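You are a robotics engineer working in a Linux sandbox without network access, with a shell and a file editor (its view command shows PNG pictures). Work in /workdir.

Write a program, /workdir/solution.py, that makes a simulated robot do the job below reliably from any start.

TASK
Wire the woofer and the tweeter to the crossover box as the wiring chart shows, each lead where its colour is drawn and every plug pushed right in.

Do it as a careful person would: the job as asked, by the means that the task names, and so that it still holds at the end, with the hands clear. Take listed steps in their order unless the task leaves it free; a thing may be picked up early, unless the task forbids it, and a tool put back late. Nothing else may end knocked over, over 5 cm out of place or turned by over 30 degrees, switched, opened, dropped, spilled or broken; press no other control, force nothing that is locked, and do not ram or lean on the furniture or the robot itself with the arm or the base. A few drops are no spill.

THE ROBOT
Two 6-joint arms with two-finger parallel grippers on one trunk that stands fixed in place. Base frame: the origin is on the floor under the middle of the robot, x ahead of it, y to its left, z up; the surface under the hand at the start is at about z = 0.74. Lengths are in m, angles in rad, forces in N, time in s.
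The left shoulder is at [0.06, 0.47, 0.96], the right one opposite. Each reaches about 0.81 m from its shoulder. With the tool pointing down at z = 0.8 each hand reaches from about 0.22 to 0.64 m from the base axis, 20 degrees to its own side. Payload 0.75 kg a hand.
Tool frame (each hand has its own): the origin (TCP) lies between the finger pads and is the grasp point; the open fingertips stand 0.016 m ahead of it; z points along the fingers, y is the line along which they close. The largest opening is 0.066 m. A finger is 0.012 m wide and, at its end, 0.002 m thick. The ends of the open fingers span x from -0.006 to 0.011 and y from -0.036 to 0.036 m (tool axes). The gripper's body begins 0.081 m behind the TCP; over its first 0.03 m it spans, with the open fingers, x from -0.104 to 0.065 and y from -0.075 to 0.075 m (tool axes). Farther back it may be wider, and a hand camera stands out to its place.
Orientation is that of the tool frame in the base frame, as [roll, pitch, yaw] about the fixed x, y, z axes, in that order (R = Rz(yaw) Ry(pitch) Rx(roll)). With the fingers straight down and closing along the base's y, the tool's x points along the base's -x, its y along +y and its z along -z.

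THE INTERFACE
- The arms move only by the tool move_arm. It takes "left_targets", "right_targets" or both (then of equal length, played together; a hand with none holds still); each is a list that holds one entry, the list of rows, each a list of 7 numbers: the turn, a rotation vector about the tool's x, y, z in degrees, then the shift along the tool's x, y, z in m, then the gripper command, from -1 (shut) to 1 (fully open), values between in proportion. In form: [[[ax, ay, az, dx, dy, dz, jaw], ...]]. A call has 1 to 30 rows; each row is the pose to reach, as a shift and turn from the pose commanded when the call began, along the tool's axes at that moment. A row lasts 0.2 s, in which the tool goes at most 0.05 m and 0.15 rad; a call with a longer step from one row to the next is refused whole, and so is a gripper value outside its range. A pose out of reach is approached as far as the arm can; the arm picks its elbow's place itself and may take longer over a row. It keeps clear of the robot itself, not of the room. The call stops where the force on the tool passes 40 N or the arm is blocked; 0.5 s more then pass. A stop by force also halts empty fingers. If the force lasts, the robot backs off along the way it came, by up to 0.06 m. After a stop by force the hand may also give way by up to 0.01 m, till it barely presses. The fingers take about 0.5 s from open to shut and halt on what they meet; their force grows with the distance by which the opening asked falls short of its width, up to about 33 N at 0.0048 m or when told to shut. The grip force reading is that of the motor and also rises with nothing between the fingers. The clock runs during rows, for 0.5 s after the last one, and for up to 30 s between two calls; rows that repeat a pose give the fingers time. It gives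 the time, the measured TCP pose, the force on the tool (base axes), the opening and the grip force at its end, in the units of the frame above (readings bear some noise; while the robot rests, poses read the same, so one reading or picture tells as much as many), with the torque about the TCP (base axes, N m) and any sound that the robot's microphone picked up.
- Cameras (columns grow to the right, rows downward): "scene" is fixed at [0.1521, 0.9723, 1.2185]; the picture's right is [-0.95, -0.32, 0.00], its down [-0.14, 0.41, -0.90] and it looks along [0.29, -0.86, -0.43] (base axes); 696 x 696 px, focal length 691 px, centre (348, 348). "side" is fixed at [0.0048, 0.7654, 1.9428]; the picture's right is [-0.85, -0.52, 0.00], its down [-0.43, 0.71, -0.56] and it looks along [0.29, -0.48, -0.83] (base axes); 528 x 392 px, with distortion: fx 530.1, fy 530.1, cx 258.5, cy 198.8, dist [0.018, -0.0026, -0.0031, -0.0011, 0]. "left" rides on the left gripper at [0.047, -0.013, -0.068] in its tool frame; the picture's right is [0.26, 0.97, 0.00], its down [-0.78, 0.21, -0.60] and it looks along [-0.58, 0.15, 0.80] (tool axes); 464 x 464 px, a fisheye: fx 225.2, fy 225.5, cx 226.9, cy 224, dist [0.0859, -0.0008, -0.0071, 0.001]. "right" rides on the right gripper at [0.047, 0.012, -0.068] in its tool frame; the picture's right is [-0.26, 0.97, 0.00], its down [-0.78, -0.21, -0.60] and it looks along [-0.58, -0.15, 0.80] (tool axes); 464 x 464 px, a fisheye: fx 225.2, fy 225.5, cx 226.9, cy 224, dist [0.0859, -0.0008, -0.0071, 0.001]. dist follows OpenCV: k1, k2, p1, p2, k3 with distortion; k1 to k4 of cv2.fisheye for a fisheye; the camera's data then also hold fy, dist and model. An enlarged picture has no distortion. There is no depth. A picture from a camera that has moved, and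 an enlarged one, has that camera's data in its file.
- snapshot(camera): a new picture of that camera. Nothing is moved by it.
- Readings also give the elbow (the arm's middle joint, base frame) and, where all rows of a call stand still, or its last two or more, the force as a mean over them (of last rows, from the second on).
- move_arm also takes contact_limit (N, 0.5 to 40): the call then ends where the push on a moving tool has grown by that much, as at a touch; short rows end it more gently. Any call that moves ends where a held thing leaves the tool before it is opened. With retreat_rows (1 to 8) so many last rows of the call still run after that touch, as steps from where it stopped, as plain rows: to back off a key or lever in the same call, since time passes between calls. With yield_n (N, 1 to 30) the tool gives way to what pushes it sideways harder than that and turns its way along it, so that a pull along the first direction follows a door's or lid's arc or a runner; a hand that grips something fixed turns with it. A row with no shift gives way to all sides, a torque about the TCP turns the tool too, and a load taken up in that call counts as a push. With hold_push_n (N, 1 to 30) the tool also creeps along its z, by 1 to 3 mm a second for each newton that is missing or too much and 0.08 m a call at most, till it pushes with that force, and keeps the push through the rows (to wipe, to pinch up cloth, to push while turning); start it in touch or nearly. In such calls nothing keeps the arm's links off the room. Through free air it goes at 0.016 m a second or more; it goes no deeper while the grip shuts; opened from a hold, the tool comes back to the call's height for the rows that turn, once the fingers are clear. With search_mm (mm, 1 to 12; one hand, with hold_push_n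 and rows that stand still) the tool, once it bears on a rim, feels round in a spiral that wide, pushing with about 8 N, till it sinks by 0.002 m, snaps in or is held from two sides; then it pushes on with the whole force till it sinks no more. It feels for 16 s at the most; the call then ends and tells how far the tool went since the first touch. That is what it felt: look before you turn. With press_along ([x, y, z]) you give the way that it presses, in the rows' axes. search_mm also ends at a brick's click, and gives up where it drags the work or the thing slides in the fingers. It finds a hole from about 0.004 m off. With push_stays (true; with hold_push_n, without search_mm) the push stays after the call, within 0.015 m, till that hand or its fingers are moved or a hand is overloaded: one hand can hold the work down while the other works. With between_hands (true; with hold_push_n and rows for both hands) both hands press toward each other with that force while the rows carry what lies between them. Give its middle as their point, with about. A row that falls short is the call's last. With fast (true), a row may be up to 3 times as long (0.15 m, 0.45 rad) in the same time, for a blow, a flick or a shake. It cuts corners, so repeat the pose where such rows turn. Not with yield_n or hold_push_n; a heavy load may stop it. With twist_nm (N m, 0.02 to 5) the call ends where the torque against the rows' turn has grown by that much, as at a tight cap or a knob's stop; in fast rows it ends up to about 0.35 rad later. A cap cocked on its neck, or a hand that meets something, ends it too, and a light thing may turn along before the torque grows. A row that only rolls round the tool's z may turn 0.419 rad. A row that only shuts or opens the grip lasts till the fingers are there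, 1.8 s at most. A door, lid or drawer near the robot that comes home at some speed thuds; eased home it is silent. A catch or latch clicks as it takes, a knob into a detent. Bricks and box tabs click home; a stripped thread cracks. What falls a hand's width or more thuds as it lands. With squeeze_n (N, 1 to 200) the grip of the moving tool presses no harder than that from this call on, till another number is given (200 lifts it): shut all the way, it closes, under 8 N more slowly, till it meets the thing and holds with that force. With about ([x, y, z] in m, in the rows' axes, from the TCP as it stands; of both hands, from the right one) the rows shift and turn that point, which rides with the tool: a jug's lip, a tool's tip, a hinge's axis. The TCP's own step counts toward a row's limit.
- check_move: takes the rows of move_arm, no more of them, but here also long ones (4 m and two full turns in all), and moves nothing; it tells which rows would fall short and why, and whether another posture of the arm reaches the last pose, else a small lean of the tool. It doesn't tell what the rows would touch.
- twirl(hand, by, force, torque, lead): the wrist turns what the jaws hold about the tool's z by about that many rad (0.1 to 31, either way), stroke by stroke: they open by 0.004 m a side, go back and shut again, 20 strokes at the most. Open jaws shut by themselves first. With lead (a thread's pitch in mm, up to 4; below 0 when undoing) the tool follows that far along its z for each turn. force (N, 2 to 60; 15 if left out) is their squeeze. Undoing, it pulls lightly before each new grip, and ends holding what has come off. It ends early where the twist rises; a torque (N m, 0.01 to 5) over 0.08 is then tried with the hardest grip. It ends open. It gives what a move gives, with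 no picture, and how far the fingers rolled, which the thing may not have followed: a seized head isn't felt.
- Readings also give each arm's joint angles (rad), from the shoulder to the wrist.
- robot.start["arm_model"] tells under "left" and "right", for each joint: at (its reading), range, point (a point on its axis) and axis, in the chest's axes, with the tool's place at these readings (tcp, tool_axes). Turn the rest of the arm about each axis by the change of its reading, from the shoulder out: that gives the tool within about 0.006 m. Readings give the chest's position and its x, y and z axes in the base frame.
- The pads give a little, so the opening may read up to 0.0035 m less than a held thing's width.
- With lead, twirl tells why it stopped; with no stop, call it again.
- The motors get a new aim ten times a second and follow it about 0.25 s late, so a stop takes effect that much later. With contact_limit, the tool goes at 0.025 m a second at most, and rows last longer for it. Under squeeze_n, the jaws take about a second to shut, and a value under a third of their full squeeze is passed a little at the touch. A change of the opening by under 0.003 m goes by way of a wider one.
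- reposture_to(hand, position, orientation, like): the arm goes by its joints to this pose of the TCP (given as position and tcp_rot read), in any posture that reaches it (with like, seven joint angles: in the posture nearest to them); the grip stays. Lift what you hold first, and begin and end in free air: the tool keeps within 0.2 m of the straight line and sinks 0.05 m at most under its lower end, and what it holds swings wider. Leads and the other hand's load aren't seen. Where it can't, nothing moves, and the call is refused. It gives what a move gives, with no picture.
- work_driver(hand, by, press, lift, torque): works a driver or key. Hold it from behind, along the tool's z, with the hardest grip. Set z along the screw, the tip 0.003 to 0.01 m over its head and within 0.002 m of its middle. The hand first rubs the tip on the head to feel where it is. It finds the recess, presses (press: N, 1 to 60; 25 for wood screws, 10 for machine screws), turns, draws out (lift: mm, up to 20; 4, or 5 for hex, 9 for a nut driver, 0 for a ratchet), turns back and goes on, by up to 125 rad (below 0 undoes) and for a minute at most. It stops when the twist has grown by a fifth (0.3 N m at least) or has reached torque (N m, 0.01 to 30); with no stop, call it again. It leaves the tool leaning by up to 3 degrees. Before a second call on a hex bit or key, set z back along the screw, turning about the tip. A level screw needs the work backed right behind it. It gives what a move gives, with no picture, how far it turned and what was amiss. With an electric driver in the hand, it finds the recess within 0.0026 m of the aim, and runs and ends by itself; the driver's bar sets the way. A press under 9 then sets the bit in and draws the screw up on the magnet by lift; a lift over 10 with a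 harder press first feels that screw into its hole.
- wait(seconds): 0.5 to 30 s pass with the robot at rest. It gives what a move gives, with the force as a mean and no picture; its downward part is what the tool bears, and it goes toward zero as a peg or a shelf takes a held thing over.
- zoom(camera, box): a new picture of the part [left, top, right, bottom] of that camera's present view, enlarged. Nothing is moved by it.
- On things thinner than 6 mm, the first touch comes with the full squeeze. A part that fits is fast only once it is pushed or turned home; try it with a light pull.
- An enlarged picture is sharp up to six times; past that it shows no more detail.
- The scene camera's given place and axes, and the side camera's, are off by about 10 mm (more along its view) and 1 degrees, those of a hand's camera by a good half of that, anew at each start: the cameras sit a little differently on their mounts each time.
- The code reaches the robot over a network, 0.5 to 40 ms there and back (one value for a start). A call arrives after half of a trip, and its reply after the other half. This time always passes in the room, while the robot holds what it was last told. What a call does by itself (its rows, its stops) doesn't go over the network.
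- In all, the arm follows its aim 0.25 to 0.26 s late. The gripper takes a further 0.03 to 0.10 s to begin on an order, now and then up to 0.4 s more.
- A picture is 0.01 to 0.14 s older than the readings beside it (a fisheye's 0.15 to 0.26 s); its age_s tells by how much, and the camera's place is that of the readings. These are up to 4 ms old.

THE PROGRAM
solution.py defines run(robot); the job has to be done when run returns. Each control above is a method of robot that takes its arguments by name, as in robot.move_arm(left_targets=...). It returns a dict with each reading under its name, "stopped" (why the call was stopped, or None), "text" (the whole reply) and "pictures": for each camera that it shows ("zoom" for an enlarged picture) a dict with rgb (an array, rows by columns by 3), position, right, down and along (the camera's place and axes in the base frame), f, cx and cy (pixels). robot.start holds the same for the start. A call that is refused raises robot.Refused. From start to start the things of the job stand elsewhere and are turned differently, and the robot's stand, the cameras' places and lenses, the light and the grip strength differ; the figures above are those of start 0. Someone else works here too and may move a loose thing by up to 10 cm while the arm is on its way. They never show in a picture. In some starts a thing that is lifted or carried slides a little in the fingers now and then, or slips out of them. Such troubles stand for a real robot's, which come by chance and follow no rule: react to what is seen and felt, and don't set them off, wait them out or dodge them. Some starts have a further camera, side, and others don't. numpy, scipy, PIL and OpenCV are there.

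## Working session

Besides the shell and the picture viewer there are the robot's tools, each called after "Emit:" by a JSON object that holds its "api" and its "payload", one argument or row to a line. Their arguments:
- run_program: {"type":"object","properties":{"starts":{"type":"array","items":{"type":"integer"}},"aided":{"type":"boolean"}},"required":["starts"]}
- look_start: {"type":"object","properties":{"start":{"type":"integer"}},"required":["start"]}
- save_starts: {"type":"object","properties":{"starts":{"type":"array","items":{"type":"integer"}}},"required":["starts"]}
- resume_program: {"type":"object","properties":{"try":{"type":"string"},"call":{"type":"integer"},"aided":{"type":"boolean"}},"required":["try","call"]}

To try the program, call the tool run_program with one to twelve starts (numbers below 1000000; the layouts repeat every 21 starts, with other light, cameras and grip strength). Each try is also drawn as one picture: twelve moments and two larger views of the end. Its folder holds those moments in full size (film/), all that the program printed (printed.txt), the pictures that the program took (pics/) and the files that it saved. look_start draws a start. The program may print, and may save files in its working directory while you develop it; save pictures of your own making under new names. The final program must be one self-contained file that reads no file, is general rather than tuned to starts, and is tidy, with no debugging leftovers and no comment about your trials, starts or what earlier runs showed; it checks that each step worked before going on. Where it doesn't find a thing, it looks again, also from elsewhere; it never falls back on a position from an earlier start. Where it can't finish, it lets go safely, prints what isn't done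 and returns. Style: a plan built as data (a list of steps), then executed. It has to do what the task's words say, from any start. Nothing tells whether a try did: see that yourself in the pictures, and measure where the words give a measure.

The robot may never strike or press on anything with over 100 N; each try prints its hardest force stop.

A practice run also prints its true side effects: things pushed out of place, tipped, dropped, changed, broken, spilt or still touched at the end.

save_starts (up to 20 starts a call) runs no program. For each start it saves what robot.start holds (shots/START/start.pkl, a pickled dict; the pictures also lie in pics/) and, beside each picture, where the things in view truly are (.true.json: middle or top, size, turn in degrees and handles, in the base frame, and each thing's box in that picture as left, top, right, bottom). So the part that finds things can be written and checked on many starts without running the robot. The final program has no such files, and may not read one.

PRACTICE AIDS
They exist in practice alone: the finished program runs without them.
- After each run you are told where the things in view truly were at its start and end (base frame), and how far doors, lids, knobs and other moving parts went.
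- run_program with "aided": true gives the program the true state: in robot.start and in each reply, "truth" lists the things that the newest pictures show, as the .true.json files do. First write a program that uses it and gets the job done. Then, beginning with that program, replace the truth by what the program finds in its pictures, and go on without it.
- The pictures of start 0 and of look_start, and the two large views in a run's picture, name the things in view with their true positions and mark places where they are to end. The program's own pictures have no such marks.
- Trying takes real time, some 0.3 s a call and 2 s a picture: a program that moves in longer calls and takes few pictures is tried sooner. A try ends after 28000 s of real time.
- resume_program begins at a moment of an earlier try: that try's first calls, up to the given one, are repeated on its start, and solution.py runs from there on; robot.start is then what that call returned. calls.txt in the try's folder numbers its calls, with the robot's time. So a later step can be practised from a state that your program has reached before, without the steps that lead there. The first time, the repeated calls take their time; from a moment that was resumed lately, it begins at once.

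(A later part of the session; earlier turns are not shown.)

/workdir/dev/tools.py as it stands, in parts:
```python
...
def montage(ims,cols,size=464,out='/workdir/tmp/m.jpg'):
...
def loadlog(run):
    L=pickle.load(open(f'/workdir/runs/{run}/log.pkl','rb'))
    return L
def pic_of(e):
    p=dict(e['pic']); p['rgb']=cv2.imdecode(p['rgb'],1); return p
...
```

View /workdir/tmp/m.jpg

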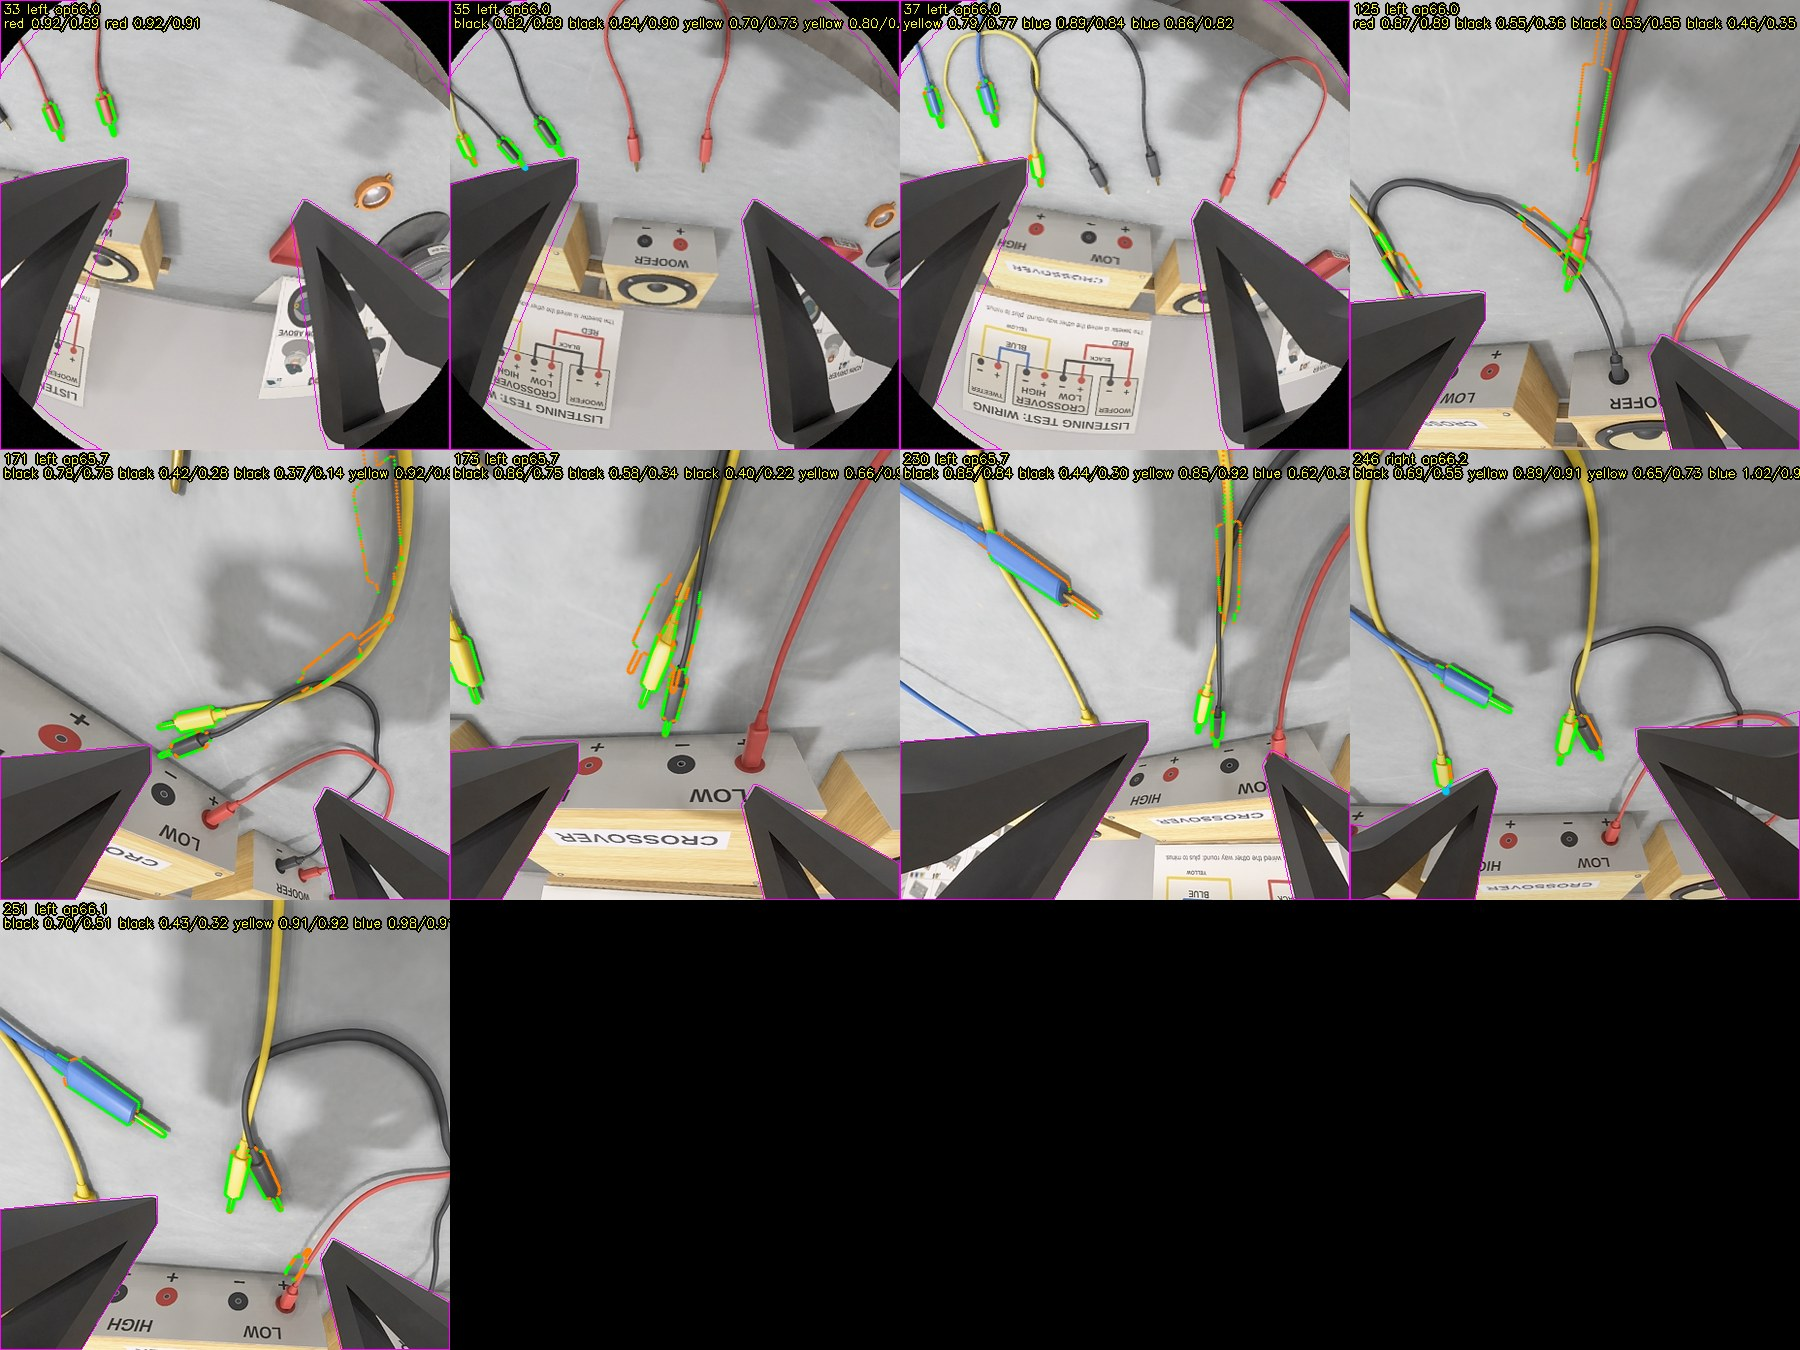

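```bash
cd /workdir/dev; cat > tr.py <<'EOF'
"""tr.py RUN first last [colour]: true places of plugs over time (printed when they change)"""
from tools import *
run=sys.argv[1]
if not os.path.exists('/workdir/runs/'+run): run=os.path.basename(sorted(glob.glob('/workdir/runs/'+run+'*'))[-1])
L=loadlog(run); a,b=int(sys.argv[2]),int(sys.argv[3]); cols=sys.argv[4].split(',') if len(sys.argv)>4 else ['red','black','yellow','blue']
prev={}
for e in L:
    if not a<=e['call']<=b or not e.get('truth'): continue
    tr=e['truth']
    if isinstance(tr,dict): tr=sum([v if isinstance(v,list) else [v] for v in tr.values()],[])
    for c in cols:
        P=[t for t in tr if t['name']==c+' plug']
        cur=[(np.round(np.array(t.get('middle',t.get('top')))*1000),round(t.get('turn',0) if np.isscalar(t.get('turn',0)) else 0)) for t in P]
        new=[p for p in cur if not any(np.abs(p[0]-q[0]).max()<6 for q in prev.get(c,[]))]
        if new:
            print(e['call'],e['kind'],c,[(p[0].astype(int).tolist(),p[1]) for p in cur])
            prev[c]=cur if len(cur)==2 else cur+prev.get(c,[])[:1]
EOF
python3 - <<'EOF'
from tools import *
L=loadlog('015_start34')
for e in L:
    if e.get('truth'):
        print(type(e['truth'])); print(json.dumps(e['truth'],default=str)[:1500]); break
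EOF
```

```text
<class 'list'>
[{"name": "red test lead", "centre": [0.283, 0.229, 0.743], "corners": [[0.231, 0.258, 0.742], [0.256, 0.178, 0.742], [0.371, 0.211, 0.746], [0.351, 0.288, 0.746]], "top_z": 0.746}, {"name": "red plug", "centre": [0.377, 0.295, 0.746], "size": [0.012, 0.012, 0.058], "yaw": -75.0, "tilt": 90, "foot_top_z": [0.74, 0.752]}, {"name": "red plug", "centre": [0.397, 0.218, 0.746], "size": [0.012, 0.012, 0.058], "yaw": -75.0, "tilt": 90, "foot_top_z": [0.74, 0.752]}, {"name": "black test lead", "centre": [0.324, 0.026, 0.744], "corners": [[0.264, 0.029, 0.742], [0.304, -0.031, 0.743], [0.409, 0.04, 0.746], [0.374, 0.101, 0.746]], "top_z": 0.747}, {"name": "black plug", "centre": [0.397, 0.115, 0.746], "size": [0.012, 0.012, 0.058], "yaw": -58.0, "tilt": 90, "foot_top_z": [0.74, 0.752]}, {"name": "black plug", "centre": [0.431, 0.056, 0.746], "size": [0.012, 0.012, 0.058], "yaw": -55.0, "tilt": 90, "foot_top_z": [0.74, 0.753]}, {"name": "yellow test lead", "centre": [0.341, -0.081, 0.744], "corners": [[0.289, -0.05, 0.746], [0.31, -0.131, 0.742], [0.431, -0.104, 0.746], [0.408, -0.027, 0.746]], "top_z": 0.747}, {"name": "yellow plug", "centre": [0.435, -0.023, 0.746], "size": [0.012, 0.012, 0.058], "yaw": -82.0, "tilt": 90, "foot_top_z": [0.74, 0.753]}, {"name": "yellow plug", "centre": [0.458, -0.098, 0.746], "size": [0.012, 0.012, 0.058], "yaw": -78.0, "tilt": 90, "foot_top_z": [0.74, 0.752]}, {"name": "blue test lead", "centre": [0.255, -0.135, 0.742], "corners": [[0.211, -0.099, 0
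```

```bash
cd /workdir/dev; cat > tr.py <<'EOF'
"""tr.py RUN first last [colours]: true places of plugs over time (printed when they change)"""
from tools import *
run=sys.argv[1]
if not os.path.exists('/workdir/runs/'+run): run=os.path.basename(sorted(glob.glob('/workdir/runs/'+run+'*'))[-1])
L=loadlog(run); a,b=int(sys.argv[2]),int(sys.argv[3]); cols=sys.argv[4].split(',') if len(sys.argv)>4 else ['red','black','yellow','blue']
prev={}
for e in L:
    if not a<=e['call']<=b or not e.get('truth'): continue
    for c in cols:
        P=[t for t in e['truth'] if t['name']==c+' plug']
        cur=[(np.round(np.array(t['centre'])*1000),round(t.get('yaw',0)),t.get('tilt')) for t in P]
        new=[p for p in cur if not any(np.abs(p[0]-q[0]).max()<6 for q in prev.get(c,[]))]
        if new:
            print(e['call'],e['kind'],c,[(p[0].astype(int).tolist(),p[1],p[2]) for p in cur])
            prev[c]=cur if len(cur)==2 else cur+prev.get(c,[])[:1]
EOF
python3 tr.py 015_start34 0 400 black,yellow,blue
python3 - <<'EOF'
from tools import *
L=loadlog('015_start34')
ims=[]
for c,box in ((37,(20,0,240,220)),(40,(0,0,464,464)),(84,(0,0,464,464)),(171,(100,100,464,464)),(251,(100,60,400,360)),(273,(0,0,464,464))):
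    for e in L:
        if e['kind']=='look' and e['call']==c:
            im=pic_of(e)['rgb']; k=im.shape[0]/464; b=(np.array(box)*k).astype(int)
            ims.append(255*(im[b[1]:b[3],b[0]:b[2]]/255)**0.7)
montage(ims,3,600)
EOF
```

```text
1 send black [([397, 115, 746], -58, 90), ([431, 56, 746], -55, 90)]
1 send yellow [([435, -23, 746], -82, 90), ([458, -98, 746], -78, 90)]
1 send blue [([357, -80, 746], -78, 88), ([367, -158, 746], -82, 90)]
93 send black [([361, 115, 790], -58, 90), ([431, 56, 746], -55, 90)]
95 send black [([453, 246, 856], -82, 90), ([481, 49, 748], -101, 85)]
95 send yellow [([448, 23, 746], -123, 90), ([456, -99, 746], -113, 90)]
95 send blue [([357, -40, 746], -67, 90), ([367, -158, 746], -82, 90)]
96 send black [([493, 248, 857], -83, 91), ([481, 49, 748], -102, 85)]
98 send black [([473, 244, 780], -83, 91), ([481, 51, 747], -99, 87)]
98 send yellow [([455, 32, 746], -116, 90), ([456, -99, 746], -114, 90)]
101 send black [([483, 248, 781], -83, 91), ([481, 51, 747], -99, 87)]
103 send black [([490, 249, 780], -83, 91), ([481, 51, 747], -99, 87)]
106 send black [([496, 250, 780], -83, 91), ([481, 51, 747], -98, 87)]
110 send black [([502, 251, 780], -82, 91), ([481, 51, 747], -98, 87)]
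117 send black [([508, 252, 779], -83, 93), ([481, 51, 747], -98, 87)]
138 send yellow [([458, 38, 746], -118, 90), ([455, -99, 746], -115, 90)]
199 send blue [([357, -40, 746], -65, 89), ([332, -158, 791], -82, 90)]
201 send blue [([353, -32, 747], -47, 90), ([434, -194, 852], -89, 90)]
202 send blue [([353, -32, 747], -47, 90), ([472, -193, 855], -90, 91)]
204 send blue [([353, -32, 747], -47, 90), ([450, -193, 783], -89, 91)]
206 send blue [([353, -32, 747], -47, 90), ([458, -193, 780], -90, 91)]
208 send blue [([353, -32, 747], -47, 90), ([465, -193, 779], -89, 92)]
209 send blue [([353, -32, 747], -47, 90), ([471, -193, 780], -89, 92)]
212 send blue [([353, -32, 747], -47, 90), ([477, -193, 779], -89, 91)]
216 send blue [([353, -32, 747], -47, 90), ([483, -193, 779], -90, 91)]
221 send blue [([353, -32, 747], -47, 90), ([489, -193, 779], -90, 92)]
238 send black [([508, 252, 780], -82, 90), ([478, 37, 746], -105, 90)]
238 send yellow [([461, 21, 749], -137, 94), ([455, -99, 746], -118, 90)]
239 send black [([508, 252, 780], -82, 90), ([440, 35, 783], -115, 70)]
239 send yellow [([426, 20, 795], -136, 94), ([455, -99, 746], -120, 90)]
240 send black [([508, 252, 780], -82, 90), ([365, 54, 759], -51, 57)]
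240 send yellow [([375, 33, 776], -91, 88), ([439, -79, 746], -103, 90)]
241 send black [([508, 252, 780], -82, 90), ([369, 58, 746], -46, 90)]
241 send yellow [([377, 35, 748], -88, 89), ([439, -79, 746], -103, 90)]
242 send black [([508, 252, 780], -82, 90), ([378, 64, 748], -52, 86)]
242 send yellow [([384, 41, 746], -89, 90), ([439, -79, 746], -103, 90)]
243 send black [([508, 252, 780], -82, 90), ([386, 64, 748], -58, 86)]
243 send yellow [([390, 41, 746], -95, 90), ([439, -79, 746], -103, 90)]
259 send black [([508, 252, 780], -82, 90), ([391, 54, 748], -70, 85)]
259 send yellow [([389, 31, 747], -108, 92), ([439, -79, 746], -103, 90)]
260 send black [([508, 252, 780], -82, 90), ([359, 49, 795], -77, 82)]
260 send yellow [([353, 27, 787], -127, 76), ([439, -79, 746], -103, 90)]
261 send black [([508, 251, 780], -80, 90), ([278, 58, 775], -70, 89)]
261 send yellow [([274, 40, 760], -132, 67), ([403, -68, 746], -109, 90)]
261 send blue [([341, -19, 746], -24, 90), ([489, -193, 780], -90, 91)]
262 send black [([508, 251, 780], -79, 90), ([277, 55, 765], -67, 94)]
262 send yellow [([274, 38, 750], -123, 73), ([402, -68, 746], -109, 90)]
264 send black [([508, 250, 780], -79, 90), ([275, 55, 781], -72, 89)]
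264 send yellow [([271, 37, 766], -131, 69), ([398, -68, 746], -109, 90)]
265 send black [([508, 250, 780], -79, 90), ([276, 55, 763], -67, 93)]
265 send yellow [([273, 37, 750], -123, 76), ([397, -67, 746], -109, 90)]
266 send black [([507, 251, 780], -81, 90), ([280, 68, 750], -82, 72)]
266 send yellow [([278, 45, 749], -116, 80), ([397, -67, 746], -109, 90)]
267 send black [([507, 251, 780], -82, 90), ([243, 137, 683], -160, 38)]
267 send yellow [([310, 67, 749], -99, 77), ([381, -64, 746], -121, 90)]
267 send blue [([325, -4, 746], -14, 90), ([489, -193, 780], -90, 91)]
268 send black [([507, 251, 780], -82, 90), ([237, 136, 682], -160, 34)]
293 send yellow [([275, 66, 797], -99, 78), ([381, -65, 746], -121, 90)]
294 send yellow [([272, 70, 775], -70, 77), ([381, -63, 746], -117, 90)]
295 send yellow [([274, 67, 752], -70, 77), ([381, -63, 746], -117, 90)]
296 send yellow [([273, 66, 746], -75, 90), ([382, -60, 747], -113, 90)]
318 send yellow [([273, 66, 746], -75, 90), ([345, -65, 789], -116, 94)]
318 send blue [([297, -10, 758], 5, 52), ([489, -193, 780], -90, 91)]
320 send yellow [([271, -53, 749], -20, 74), ([435, -244, 855], -90, 92)]
320 send blue [([228, -123, 618], -1, 18), ([489, -193, 780], -90, 91)]
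321 send yellow [([287, -56, 749], -6, 74), ([473, -245, 858], -90, 91)]
321 send blue [([236, -124, 618], -5, 16), ([489, -193, 780], -90, 91)]
323 send yellow [([302, -59, 748], -10, 85), ([454, -245, 779], -90, 91)]
323 send blue [([222, -183, 608], -4, 12), ([489, -193, 780], -90, 91)]
325 send blue [([230, -174, 607], -3, 6), ([489, -193, 780], -90, 91)]
326 send yellow [([302, -59, 748], -9, 86), ([462, -246, 779], -90, 91)]
326 send blue [([223, -163, 608], -2, 6), ([489, -193, 780], -90, 91)]
327 send yellow [([302, -59, 748], -8, 85), ([468, -247, 779], -90, 91)]
327 send blue [([224, -156, 609], -2, 7), ([489, -193, 780], -90, 91)]
328 send blue [([226, -167, 608], -3, 6), ([489, -193, 780], -90, 91)]
329 send blue [([226, -160, 608], -2, 5), ([489, -193, 780], -90, 91)]
330 send yellow [([303, -60, 748], -6, 85), ([474, -245, 779], -90, 91)]
334 send yellow [([303, -60, 748], -5, 85), ([482, -245, 780], -90, 91)]
342 send yellow [([304, -62, 748], -4, 84), ([489, -245, 779], -90, 92)]
```

View /workdir/tmp/m.jpg

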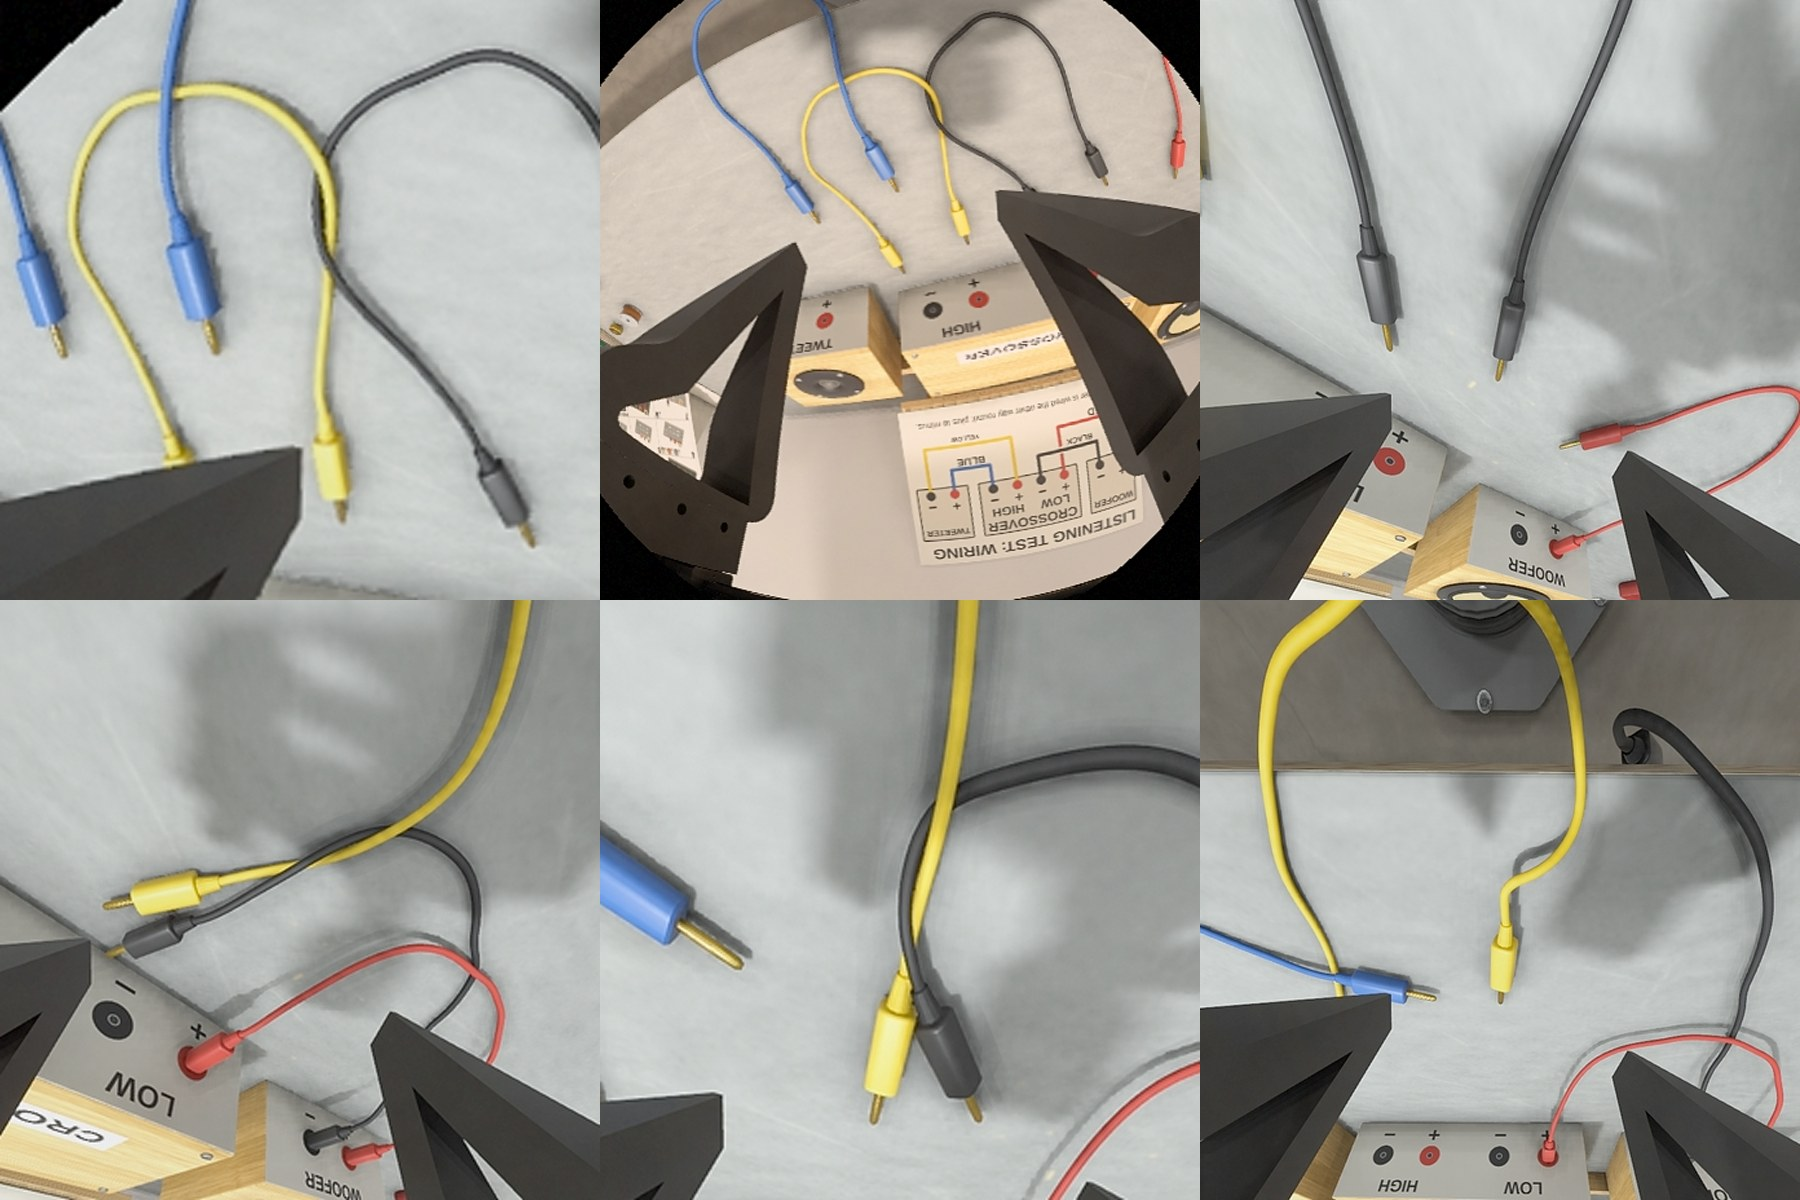

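```bash
cd /workdir/dev; python3 tl.py 015_start23 | head -110; python3 tr.py 015_start23 0 2000 yellow | tail -30
```

```text
0 t=0 the hand cameras
4 t=8 the boxes
30 t=50 the chart
32 t=56 the leads
45 t=102 the red plug in woofer +
    48 hold left cost 0.21 lean -0 pitch 16
    64-84 run->[-1.3 -0.1  0.3] push n=17 end [21.1 -0.1 -2.9] F [-24.  -0.   6.] minFx -24 owed 20.2
    89 gap 0  1.00 [-0.3  0.1  0.  -1.1  0.2 -0.1]
89 t=160 the black plug in LOW -
    91 hold left cost 0.09 lean -0 pitch 16
    107-123 run->[-1.9 -0.2  0.5] push n=13 end [17.9 -0.8 -0.6] F [-15.   4.   5.] minFx -15 owed 12.7
    128 gap 3  0.93 [-0.1  0.1  0.   1.6 -0.1  0.5]
128 t=209 the black plug in woofer -
    130 hold left cost 0.09 lean -0 pitch 16
    146-161 run->[-1.1 -0.7 -0.5] push n=12 end [17.9  0.1 -1.4] F [-17.   0.   7.] minFx -17 owed 11.0
    166 gap 1  0.81 [-0.2  0.2  0.   2.9 -0.   0.3]
166 t=259 the red plug in LOW +
    168 hold left cost 0.09 lean -0 pitch 16
    184-201 run->[-1.3  0.2 -0.1] push n=14 end [17.4 -0.3 -1.3] F [-21.   3.   7.] minFx -21 owed 16.3
    206 gap 2  0.98 [-0.2  0.1  0.  -1.7  0.2  0.1]
206 t=306 the yellow plug in HIGH +
    208 hold left cost 0.22 lean -10 pitch 21
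    224-240 run->[-2.  -0.9  0.6] push n=13 end [17.4 -0.  -0.1] F [-13.   4.   4.] minFx -13 owed 13.1
    245 gap 4  1.00 [ -0.1  -0.    0.  -11.2   0.2   0.2]
245 t=353 the blue plug in tweeter +
    248 hold right cost 0.24 lean 10 pitch 21
    264-280 run->[-0.9  0.1  1. ] push n=13 end [17.5  1.1 -1. ] F [-17.  -8.   7.] minFx -17 owed 14.1
    285 gap 6  0.95 [-0.1  0.1  0.   9.2  0.1 -0.5]
285 t=406 the yellow plug in tweeter -
    288 hold left cost 0.08 lean 0 pitch 16
    297 lay [410.  25. 785.] -> [350.  55.]
    304 hold right cost 1.76 lean 0 pitch 16
    308 follow  yellow 0.43 [-1.8 -2.3  0.8  0.5 -0.8 -0.1]
    311 follow  yellow 0.33 [-0.7  0.8  0.5  0.3  0.5 -0. ]
    311 TROUBLE the yellow plug in tweeter -: the yellow plug is not where it lay
313 t=480 the yellow plug in tweeter -
    316 hold left cost 0.02 lean 0 pitch 8
    320 follow  yellow 0.56 [ 1.   0.2 -0.1 -1.5  1.  -0.2]
    323 follow  yellow 0.62 [-1.1 -1.   0.8 -2.1  0.4  0.4]
    325 lay [318.  51. 790.] -> [318.  51.]
    332 hold right cost 0.89 lean 0 pitch 16
    336 follow  yellow 0.44 [ 1.4 -1.1  0.1  0.6 -0.2  1.6]
    339 follow  yellow 0.33 [ 1.   0.6 -0.3 -0.2 -0.1 -1.3]
    339 TROUBLE the yellow plug in tweeter -: the yellow plug is not where it lay
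341 t=551 the yellow plug in tweeter -
    345 hold right cost 0.84 lean 0 pitch 16
    350 follow  yellow 0.41 [ 2.7 -1.1  0.4  0.9 -0.3  0. ]
    353 follow  yellow 0.36 [ 0.1  0.6  0.1  0.5  0.3 -1.4]
    353 TROUBLE the yellow plug in tweeter -: the yellow plug is not where it lay
355 t=582 the yellow plug in tweeter -
    358 hold left cost 0.02 lean 0 pitch 8
    362 follow  yellow 0.47 [-0.3  0.9  0.2 -1.2  1.2 -1.7]
    365 follow  yellow 0.46 [-0.3 -0.1  0.5 -0.6 -0.1  0.4]
    367 lay [283.  43. 788.] -> [313.  43.]
    374 hold right cost 0.33 lean 0 pitch 16
    378 follow  yellow 0.40 [-0.2 -2.2  0.4  0.5 -0.6  2.3]
    381 follow  yellow 0.30 [ 1.4  0.5 -1.   0.   0.1 -1.3]
    381 TROUBLE the yellow plug in tweeter -: the yellow plug is not where it lay
383 t=654 the blue plug in HIGH -
    387 hold right cost 0.89 lean 0 pitch 26
    397 lay [467. -56. 786.] -> [407. -26.]
    405 hold right cost 2.19 lean 20 pitch 31
    422-437 run->[-1.5  0.6  1.1] push n=12 end [19.   1.5  4.5] F [-12.  -8. -11.] minFx -16 owed 9.6
    442 gap 5  0.94 [ 0.1  0.1  0.  23.1  0.1 -0.2]
442 t=773 a look at tweeter
    444 gap 6  0.98 [-0.1  0.2  0.   8.1  0.   0.2]
    444 gap 7  0.00 [0. 0. 0. 0. 0. 0.]
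444 t=776 a look at HIGH
    451 pair 4  0.38 [95.1 92.1  0.1 -0.   0.  -3.7]
    454 TROUBLE a look at HIGH: the socket HIGH + is not in sight
456 t=797 a look at HIGH
    460 pair 4  0.19 [23.1 20.4  0.1 -0.  -0.   8.7]
    462 pair 4  0.15 [ -4.6 -64.7   0.    0.    0.   -4.5]
    465 TROUBLE a look at HIGH: the socket HIGH + is not in sight
467 t=811 a look at LOW
    476 TROUBLE a look at LOW: the socket LOW + is not in sight
478 t=825 a look at LOW
    487 TROUBLE a look at LOW: the socket LOW + is not in sight
489 t=840 a look at woofer
    491 gap 0  1.00 [ 0.1  0.1  0.  -0.2  0.1 -0.1]
    491 gap 1  0.79 [ 0.1 -0.1 -0.   0.6  0.1 -0.4]
491 t=843 the red plug in woofer +
491 t=843 the black plug in LOW -
491 t=843 the black plug in woofer -
491 t=843 the red plug in LOW +
491 t=843 the yellow plug in HIGH +
491 t=843 the blue plug in tweeter +
491 t=843 the yellow plug in tweeter -
    494 hold right cost 0.36 lean 0 pitch 16
    498 follow  yellow 0.46 [ 0.3 -1.5  0.9  1.2  0.2  3.2]
    501 follow  yellow 0.37 [-0.2  1.   0.9  1.1  0.9 -1.3]
    501 TROUBLE the yellow plug in tweeter -: the yellow plug is not where it lay
503 t=864 the yellow plug in tweeter -
    506 hold left cost 0.02 lean 0 pitch 8
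    511 follow  yellow 0.48 [-2.9  0.7  0.3 -0.4 -0.3  0.7]
    514 follow  yellow 0.42 [-0.4 -0.1  0.   0.5 -0.3  0.4]
    515 TROUBLE the yellow plug in tweeter -: the fingers have missed the yellow plug
518 t=890 the yellow plug in tweeter -
    521 hold right cost 0.31 lean 0 pitch 16
    525 follow  yellow 0.43 [ 0.6 -0.2  0.2  0.5 -0.4  0.3]
    528 follow  yellow 0.41 [-0.2  0.9  1.1  1.1  1.  -1.6]
    530 follow  yellow 0.53 [-0.7 -0.3  0.6  1.4  0.4  0.5]
    532 TROUBLE the yellow plug in tweeter -: the fingers are 14 mm apart, which is not the width of a plug
    533 lay [284.  18. 784.] -> [314.  48.]
539 t=949 the yellow plug in tweeter -
    542 hold left cost 0.02 lean 0 pitch 8
    547 follow  yellow 0.47 [-0.9  1.   0.1 -0.7  1.7 -1.3]
    550 follow  yellow 0.47 [-2.5 -0.8  1.6 -1.6  0.4  0.9]
    552 follow  yellow 0.62 [-3.4 -1.   2.2 -2.   0.5  0.4]
    554 follow  yellow 0.62 [-0.  -0.1 -0.2 -0.1 -0.  -0.1]
329 send yellow [([564, 97, 780], -90, 90), ([322, 37, 747], -121, 90)]
367 send yellow [([564, 97, 780], -90, 90), ([286, 38, 788], -121, 89)]
368 send yellow [([564, 97, 780], -90, 90), ([317, 42, 781], -71, 88)]
369 send yellow [([564, 97, 780], -90, 90), ([316, 43, 749], -70, 89)]
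370 send yellow [([564, 97, 780], -90, 90), ([317, 25, 747], -111, 90)]
532 send yellow [([565, 97, 780], -90, 90), ([283, 15, 784], -120, 91)]
534 send yellow [([565, 97, 780], -90, 90), ([315, 52, 783], -70, 91)]
535 send yellow [([565, 97, 780], -90, 90), ([315, 47, 749], -71, 90)]
536 send yellow [([565, 97, 780], -90, 90), ([321, 43, 747], -110, 90)]
537 send yellow [([565, 97, 780], -90, 90), ([317, 36, 747], -115, 90)]
556 send yellow [([565, 97, 780], -90, 90), ([282, 37, 793], -114, 90)]
557 send yellow [([565, 97, 780], -90, 90), ([312, 42, 781], -71, 90)]
558 send yellow [([565, 97, 780], -90, 90), ([311, 47, 750], -71, 90)]
559 send yellow [([565, 97, 780], -90, 90), ([317, 39, 747], -111, 90)]
636 send yellow [([565, 97, 780], -90, 90), ([281, 41, 790], -112, 90)]
637 send yellow [([565, 97, 780], -90, 90), ([312, 49, 779], -71, 90)]
638 send yellow [([565, 97, 780], -90, 90), ([312, 44, 754], -71, 90)]
639 send yellow [([565, 97, 780], -90, 90), ([322, 27, 747], -114, 90)]
656 send yellow [([565, 97, 780], -90, 90), ([286, 23, 786], -114, 90)]
659 send yellow [([565, 97, 780], -90, 90), ([317, 59, 783], -71, 90)]
660 send yellow [([565, 97, 780], -90, 90), ([316, 54, 748], -72, 90)]
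661 send yellow [([565, 97, 780], -90, 90), ([322, 51, 747], -106, 90)]
675 send yellow [([565, 97, 780], -90, 90), ([287, 44, 787], -109, 90)]
678 send yellow [([565, 97, 780], -90, 90), ([318, 48, 780], -71, 90)]
679 send yellow [([565, 97, 780], -90, 90), ([319, 46, 748], -72, 90)]
681 send yellow [([565, 97, 780], -90, 90), ([324, 40, 747], -110, 90)]
700 send yellow [([565, 97, 780], -90, 90), ([288, 40, 794], -107, 92)]
701 send yellow [([565, 97, 780], -90, 90), ([316, 47, 778], -70, 91)]
702 send yellow [([565, 97, 780], -90, 90), ([314, 47, 749], -69, 91)]
703 send yellow [([565, 97, 780], -90, 90), ([313, 29, 747], -112, 90)]Exception ignored on flushing sys.stdout:
BrokenPipeError: [Errno 32] Broken pipe
```

```bash
cd /workdir/dev; python3 tl.py 015_start27 | head -110
```

```text
0 t=0 the hand cameras
4 t=8 the boxes
30 t=50 the chart
32 t=55 the leads
45 t=102 the red plug in woofer +
    48 hold left cost 0.18 lean -0 pitch 16
    64-83 run->[-1.6  0.2  1. ] push n=16 end [25.9  0.2 -3.5] F [-15.  -1.   3.] minFx -16 owed 12.5
    88 gap 0  0.97 [-0.1 -0.   0.  -0.4  0.1  0.1]
88 t=161 the black plug in woofer -
    90 hold left cost 0.11 lean -0 pitch 16
    106-125 run->[-2.  -0.8  1.1] push n=16 end [25.9 -0.9 -2.9] F [-17.  -0.   1.] minFx -17 owed 12.2
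    130 gap 1  0.92 [-0.9  0.   0.   4.3 -0.   0.3]
130 t=214 the red plug in LOW +
    132 hold left cost 0.23 lean -0 pitch 16
    148-168 run->[-1.6  0.8  0.4] push n=17 end [25.6  0.7 -2.8] F [-17.   2.   3.] minFx -17 owed 15.4
    173 gap 2  0.97 [-0.   0.   0.  -0.2  0.1  0.2]
173 t=268 the black plug in LOW -
    175 hold left cost 0.09 lean -0 pitch 16
    191-211 run->[-1.  -1.   0.1] push n=17 end [24.  -0.3 -2.4] F [-16.   1.   2.] minFx -17 owed 17.5
    216 gap 3  0.90 [-0.1  0.1  0.   2.4 -0.1  0.5]
216 t=323 the yellow plug in HIGH +
    218 hold left cost 0.22 lean -10 pitch 21
    234-256 run->[-1.3 -0.  -0.5] push n=19 end [24.6 -1.5 -2.3] F [-20.   5.   3.] minFx -20 owed 21.6
    261 gap 4  0.93 [-0.   0.  -0.  -7.9  0.2  0.2]
261 t=378 the blue plug in tweeter +
    264 hold right cost 0.22 lean 10 pitch 21
    280-304 run->[-1.5 -0.1  1.1] push n=21 end [26.2  2.  -2.9] F [-16.  -4.   2.] minFx -19 owed 24.9
    309 gap 6  0.98 [-1.2 -0.1  0.   8.2  0.3  0.1]
    312-329 run->[16.4 -0.9  0.2] push n=14 end [26.3  1.2 -2.9] F [-19.  -6.   3.] minFx -19 owed 25.4
    334 gap 6  0.98 [-0.1  0.2  0.   9.5  0.1 -0.5]
334 t=470 the blue plug in HIGH -
    340 hold right cost 0.47 lean 0 pitch 26
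    350 lay [461. -75. 787.] -> [401. -45.]
    358 hold right cost 2.27 lean 20 pitch 31
    375-393 run->[-1.7  0.5  0.3] push n=15 end [16.2  1.6  5.4] F [-13.  -6.  -9.] minFx -18 owed 19.6
    394 STOP stopped in row 3 (right hand): the held thing left the tool; the commanded pose is now the measured 
    395 TROUBLE the blue plug in HIGH -: the right arm stopped in row 3 (right hand): the held thing left the tool; the commanded pose is now the measured one
398 t=597 the blue plug in HIGH -
    448 TROUBLE the blue plug in HIGH -: not all blue plugs are in sight
450 t=710 the blue plug in HIGH -
    500 TROUBLE the blue plug in HIGH -: not all blue plugs are in sight
502 t=817 the blue plug in HIGH -
    552 TROUBLE the blue plug in HIGH -: not all blue plugs are in sight
554 t=926 the yellow plug in tweeter -
    557 hold left cost 0.43 lean 0 pitch 26
    566 lay [441. -20. 784.] -> [411. -20.]
    573 hold right cost 2.01 lean 0 pitch 16
    587 hold  yellow 0.60 [ 0.7  0.2 -0.5  3.3 -0.8 -0.6]
    593-602 run->[-2.5 -0.8 -0.4] push n=6 end [ 6.   1.7 -2.7] F [-7. -2.  1.] minFx -7 owed 6.5
    609-621 run->[-2.3 -0.3  2.4] push n=9 end [11.9  1.6 -0.4] F [-2.  3.  3.] minFx -6 owed 8.4
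    622 STOP stopped in row 3 (right hand): the held thing left the tool; the commanded pose is now the measured 
    623 TROUBLE the yellow plug in tweeter -: the right arm stopped in row 3 (right hand): the held thing left the tool; the commanded pose is now the measured one
626 t=1045 the yellow plug in tweeter -
    628 gap 7  0.96 [-6.1  0.3 -0.   3.2  0.1 -0.7]
    631-647 run->[11.5  0.6 -0.1] push n=13 end [23.6  1.  -2. ] F [-17.  -4.   3.] minFx -17 owed 21.0
    652 gap 7  0.97 [-0.1  0.3  0.   0.8 -0.  -0.5]
652 t=1075 a look at tweeter
    654 gap 6  0.77 [-0.9  0.4  0.1 18.4 -0.1  0.7]
    654 gap 7  1.00 [-0.1  0.3 -0.   0.4 -0.1 -0.6]
654 t=1077 a look at HIGH
    657 gap 4  0.95 [ -0.1  -0.1   0.  -13.3   0.    0.1]
    657 gap 5  0.95 [-1.5 -0.1  0.   8.1  0.2  0.2]
657 t=1087 a look at LOW
    659 gap 2  0.95 [ 0.   0.2  0.  -3.1  0.1 -0. ]
    659 gap 3  0.88 [ 0.1  0.1  0.  -0.7 -0.1 -0.2]
659 t=1090 a look at woofer
    661 gap 0  0.98 [ 0.1 -0.  -0.  -2.8  0.1  0.2]
    661 gap 1  0.82 [-0.8 -0.1  0.   1.5  0.  -0.2]
661 t=1093 the red plug in woofer +
661 t=1093 the black plug in woofer -
661 t=1093 the red plug in LOW +
661 t=1093 the black plug in LOW -
661 t=1093 the yellow plug in HIGH +
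661 t=1093 the blue plug in tweeter +
661 t=1093 the blue plug in HIGH -
    663 gap 5  0.91 [-1.4 -0.3  0.   2.   0.2 -0.2]
    666-681 run->[16.3  0.6 -0.1] push n=12 end [26.  -2.8 -5.7] F [-16.   5.   3.] minFx -16 owed 20.6
    686 gap 5  0.92 [ -0.2  -0.1   0.  -24.8   0.    0.4]
686 t=1125 the yellow plug in tweeter -
686 t=1125 a look at tweeter
    689 gap 6  0.77 [-0.5  0.5  0.1 18.3 -0.1  0.9]
    689 gap 7  0.96 [-0.1  0.3 -0.1  2.1 -0.  -0.5]
689 t=1134 a look at HIGH
    692 gap 4  0.95 [ -0.   -0.    0.  -13.7  -0.    0.3]
    692 gap 5  1.00 [ -0.1  -0.1   0.  -21.3   0.2   0.4]
692 t=1144 a look at LOW
    694 gap 2  0.97 [-0.   0.2  0.1 -2.2  0.2 -0. ]
    694 gap 3  0.86 [ 0.1  0.  -0.  -1.1 -0.  -0.2]
694 t=1147 a look at woofer
    696 gap 0  0.98 [ 0.1  0.   0.  -3.2  0.1  0.1]
    696 gap 1  0.85 [-0.9 -0.1  0.   1.2  0.  -0.1]
696 t=1151 the hands clear
t 1154.1
```

```bash
cd /workdir/dev; python3 show.py 015_start23 288,304,308,311,316,320,323,336,339,446,448,451,469,471,473,475 4 450
```

```text
14 pictures
```

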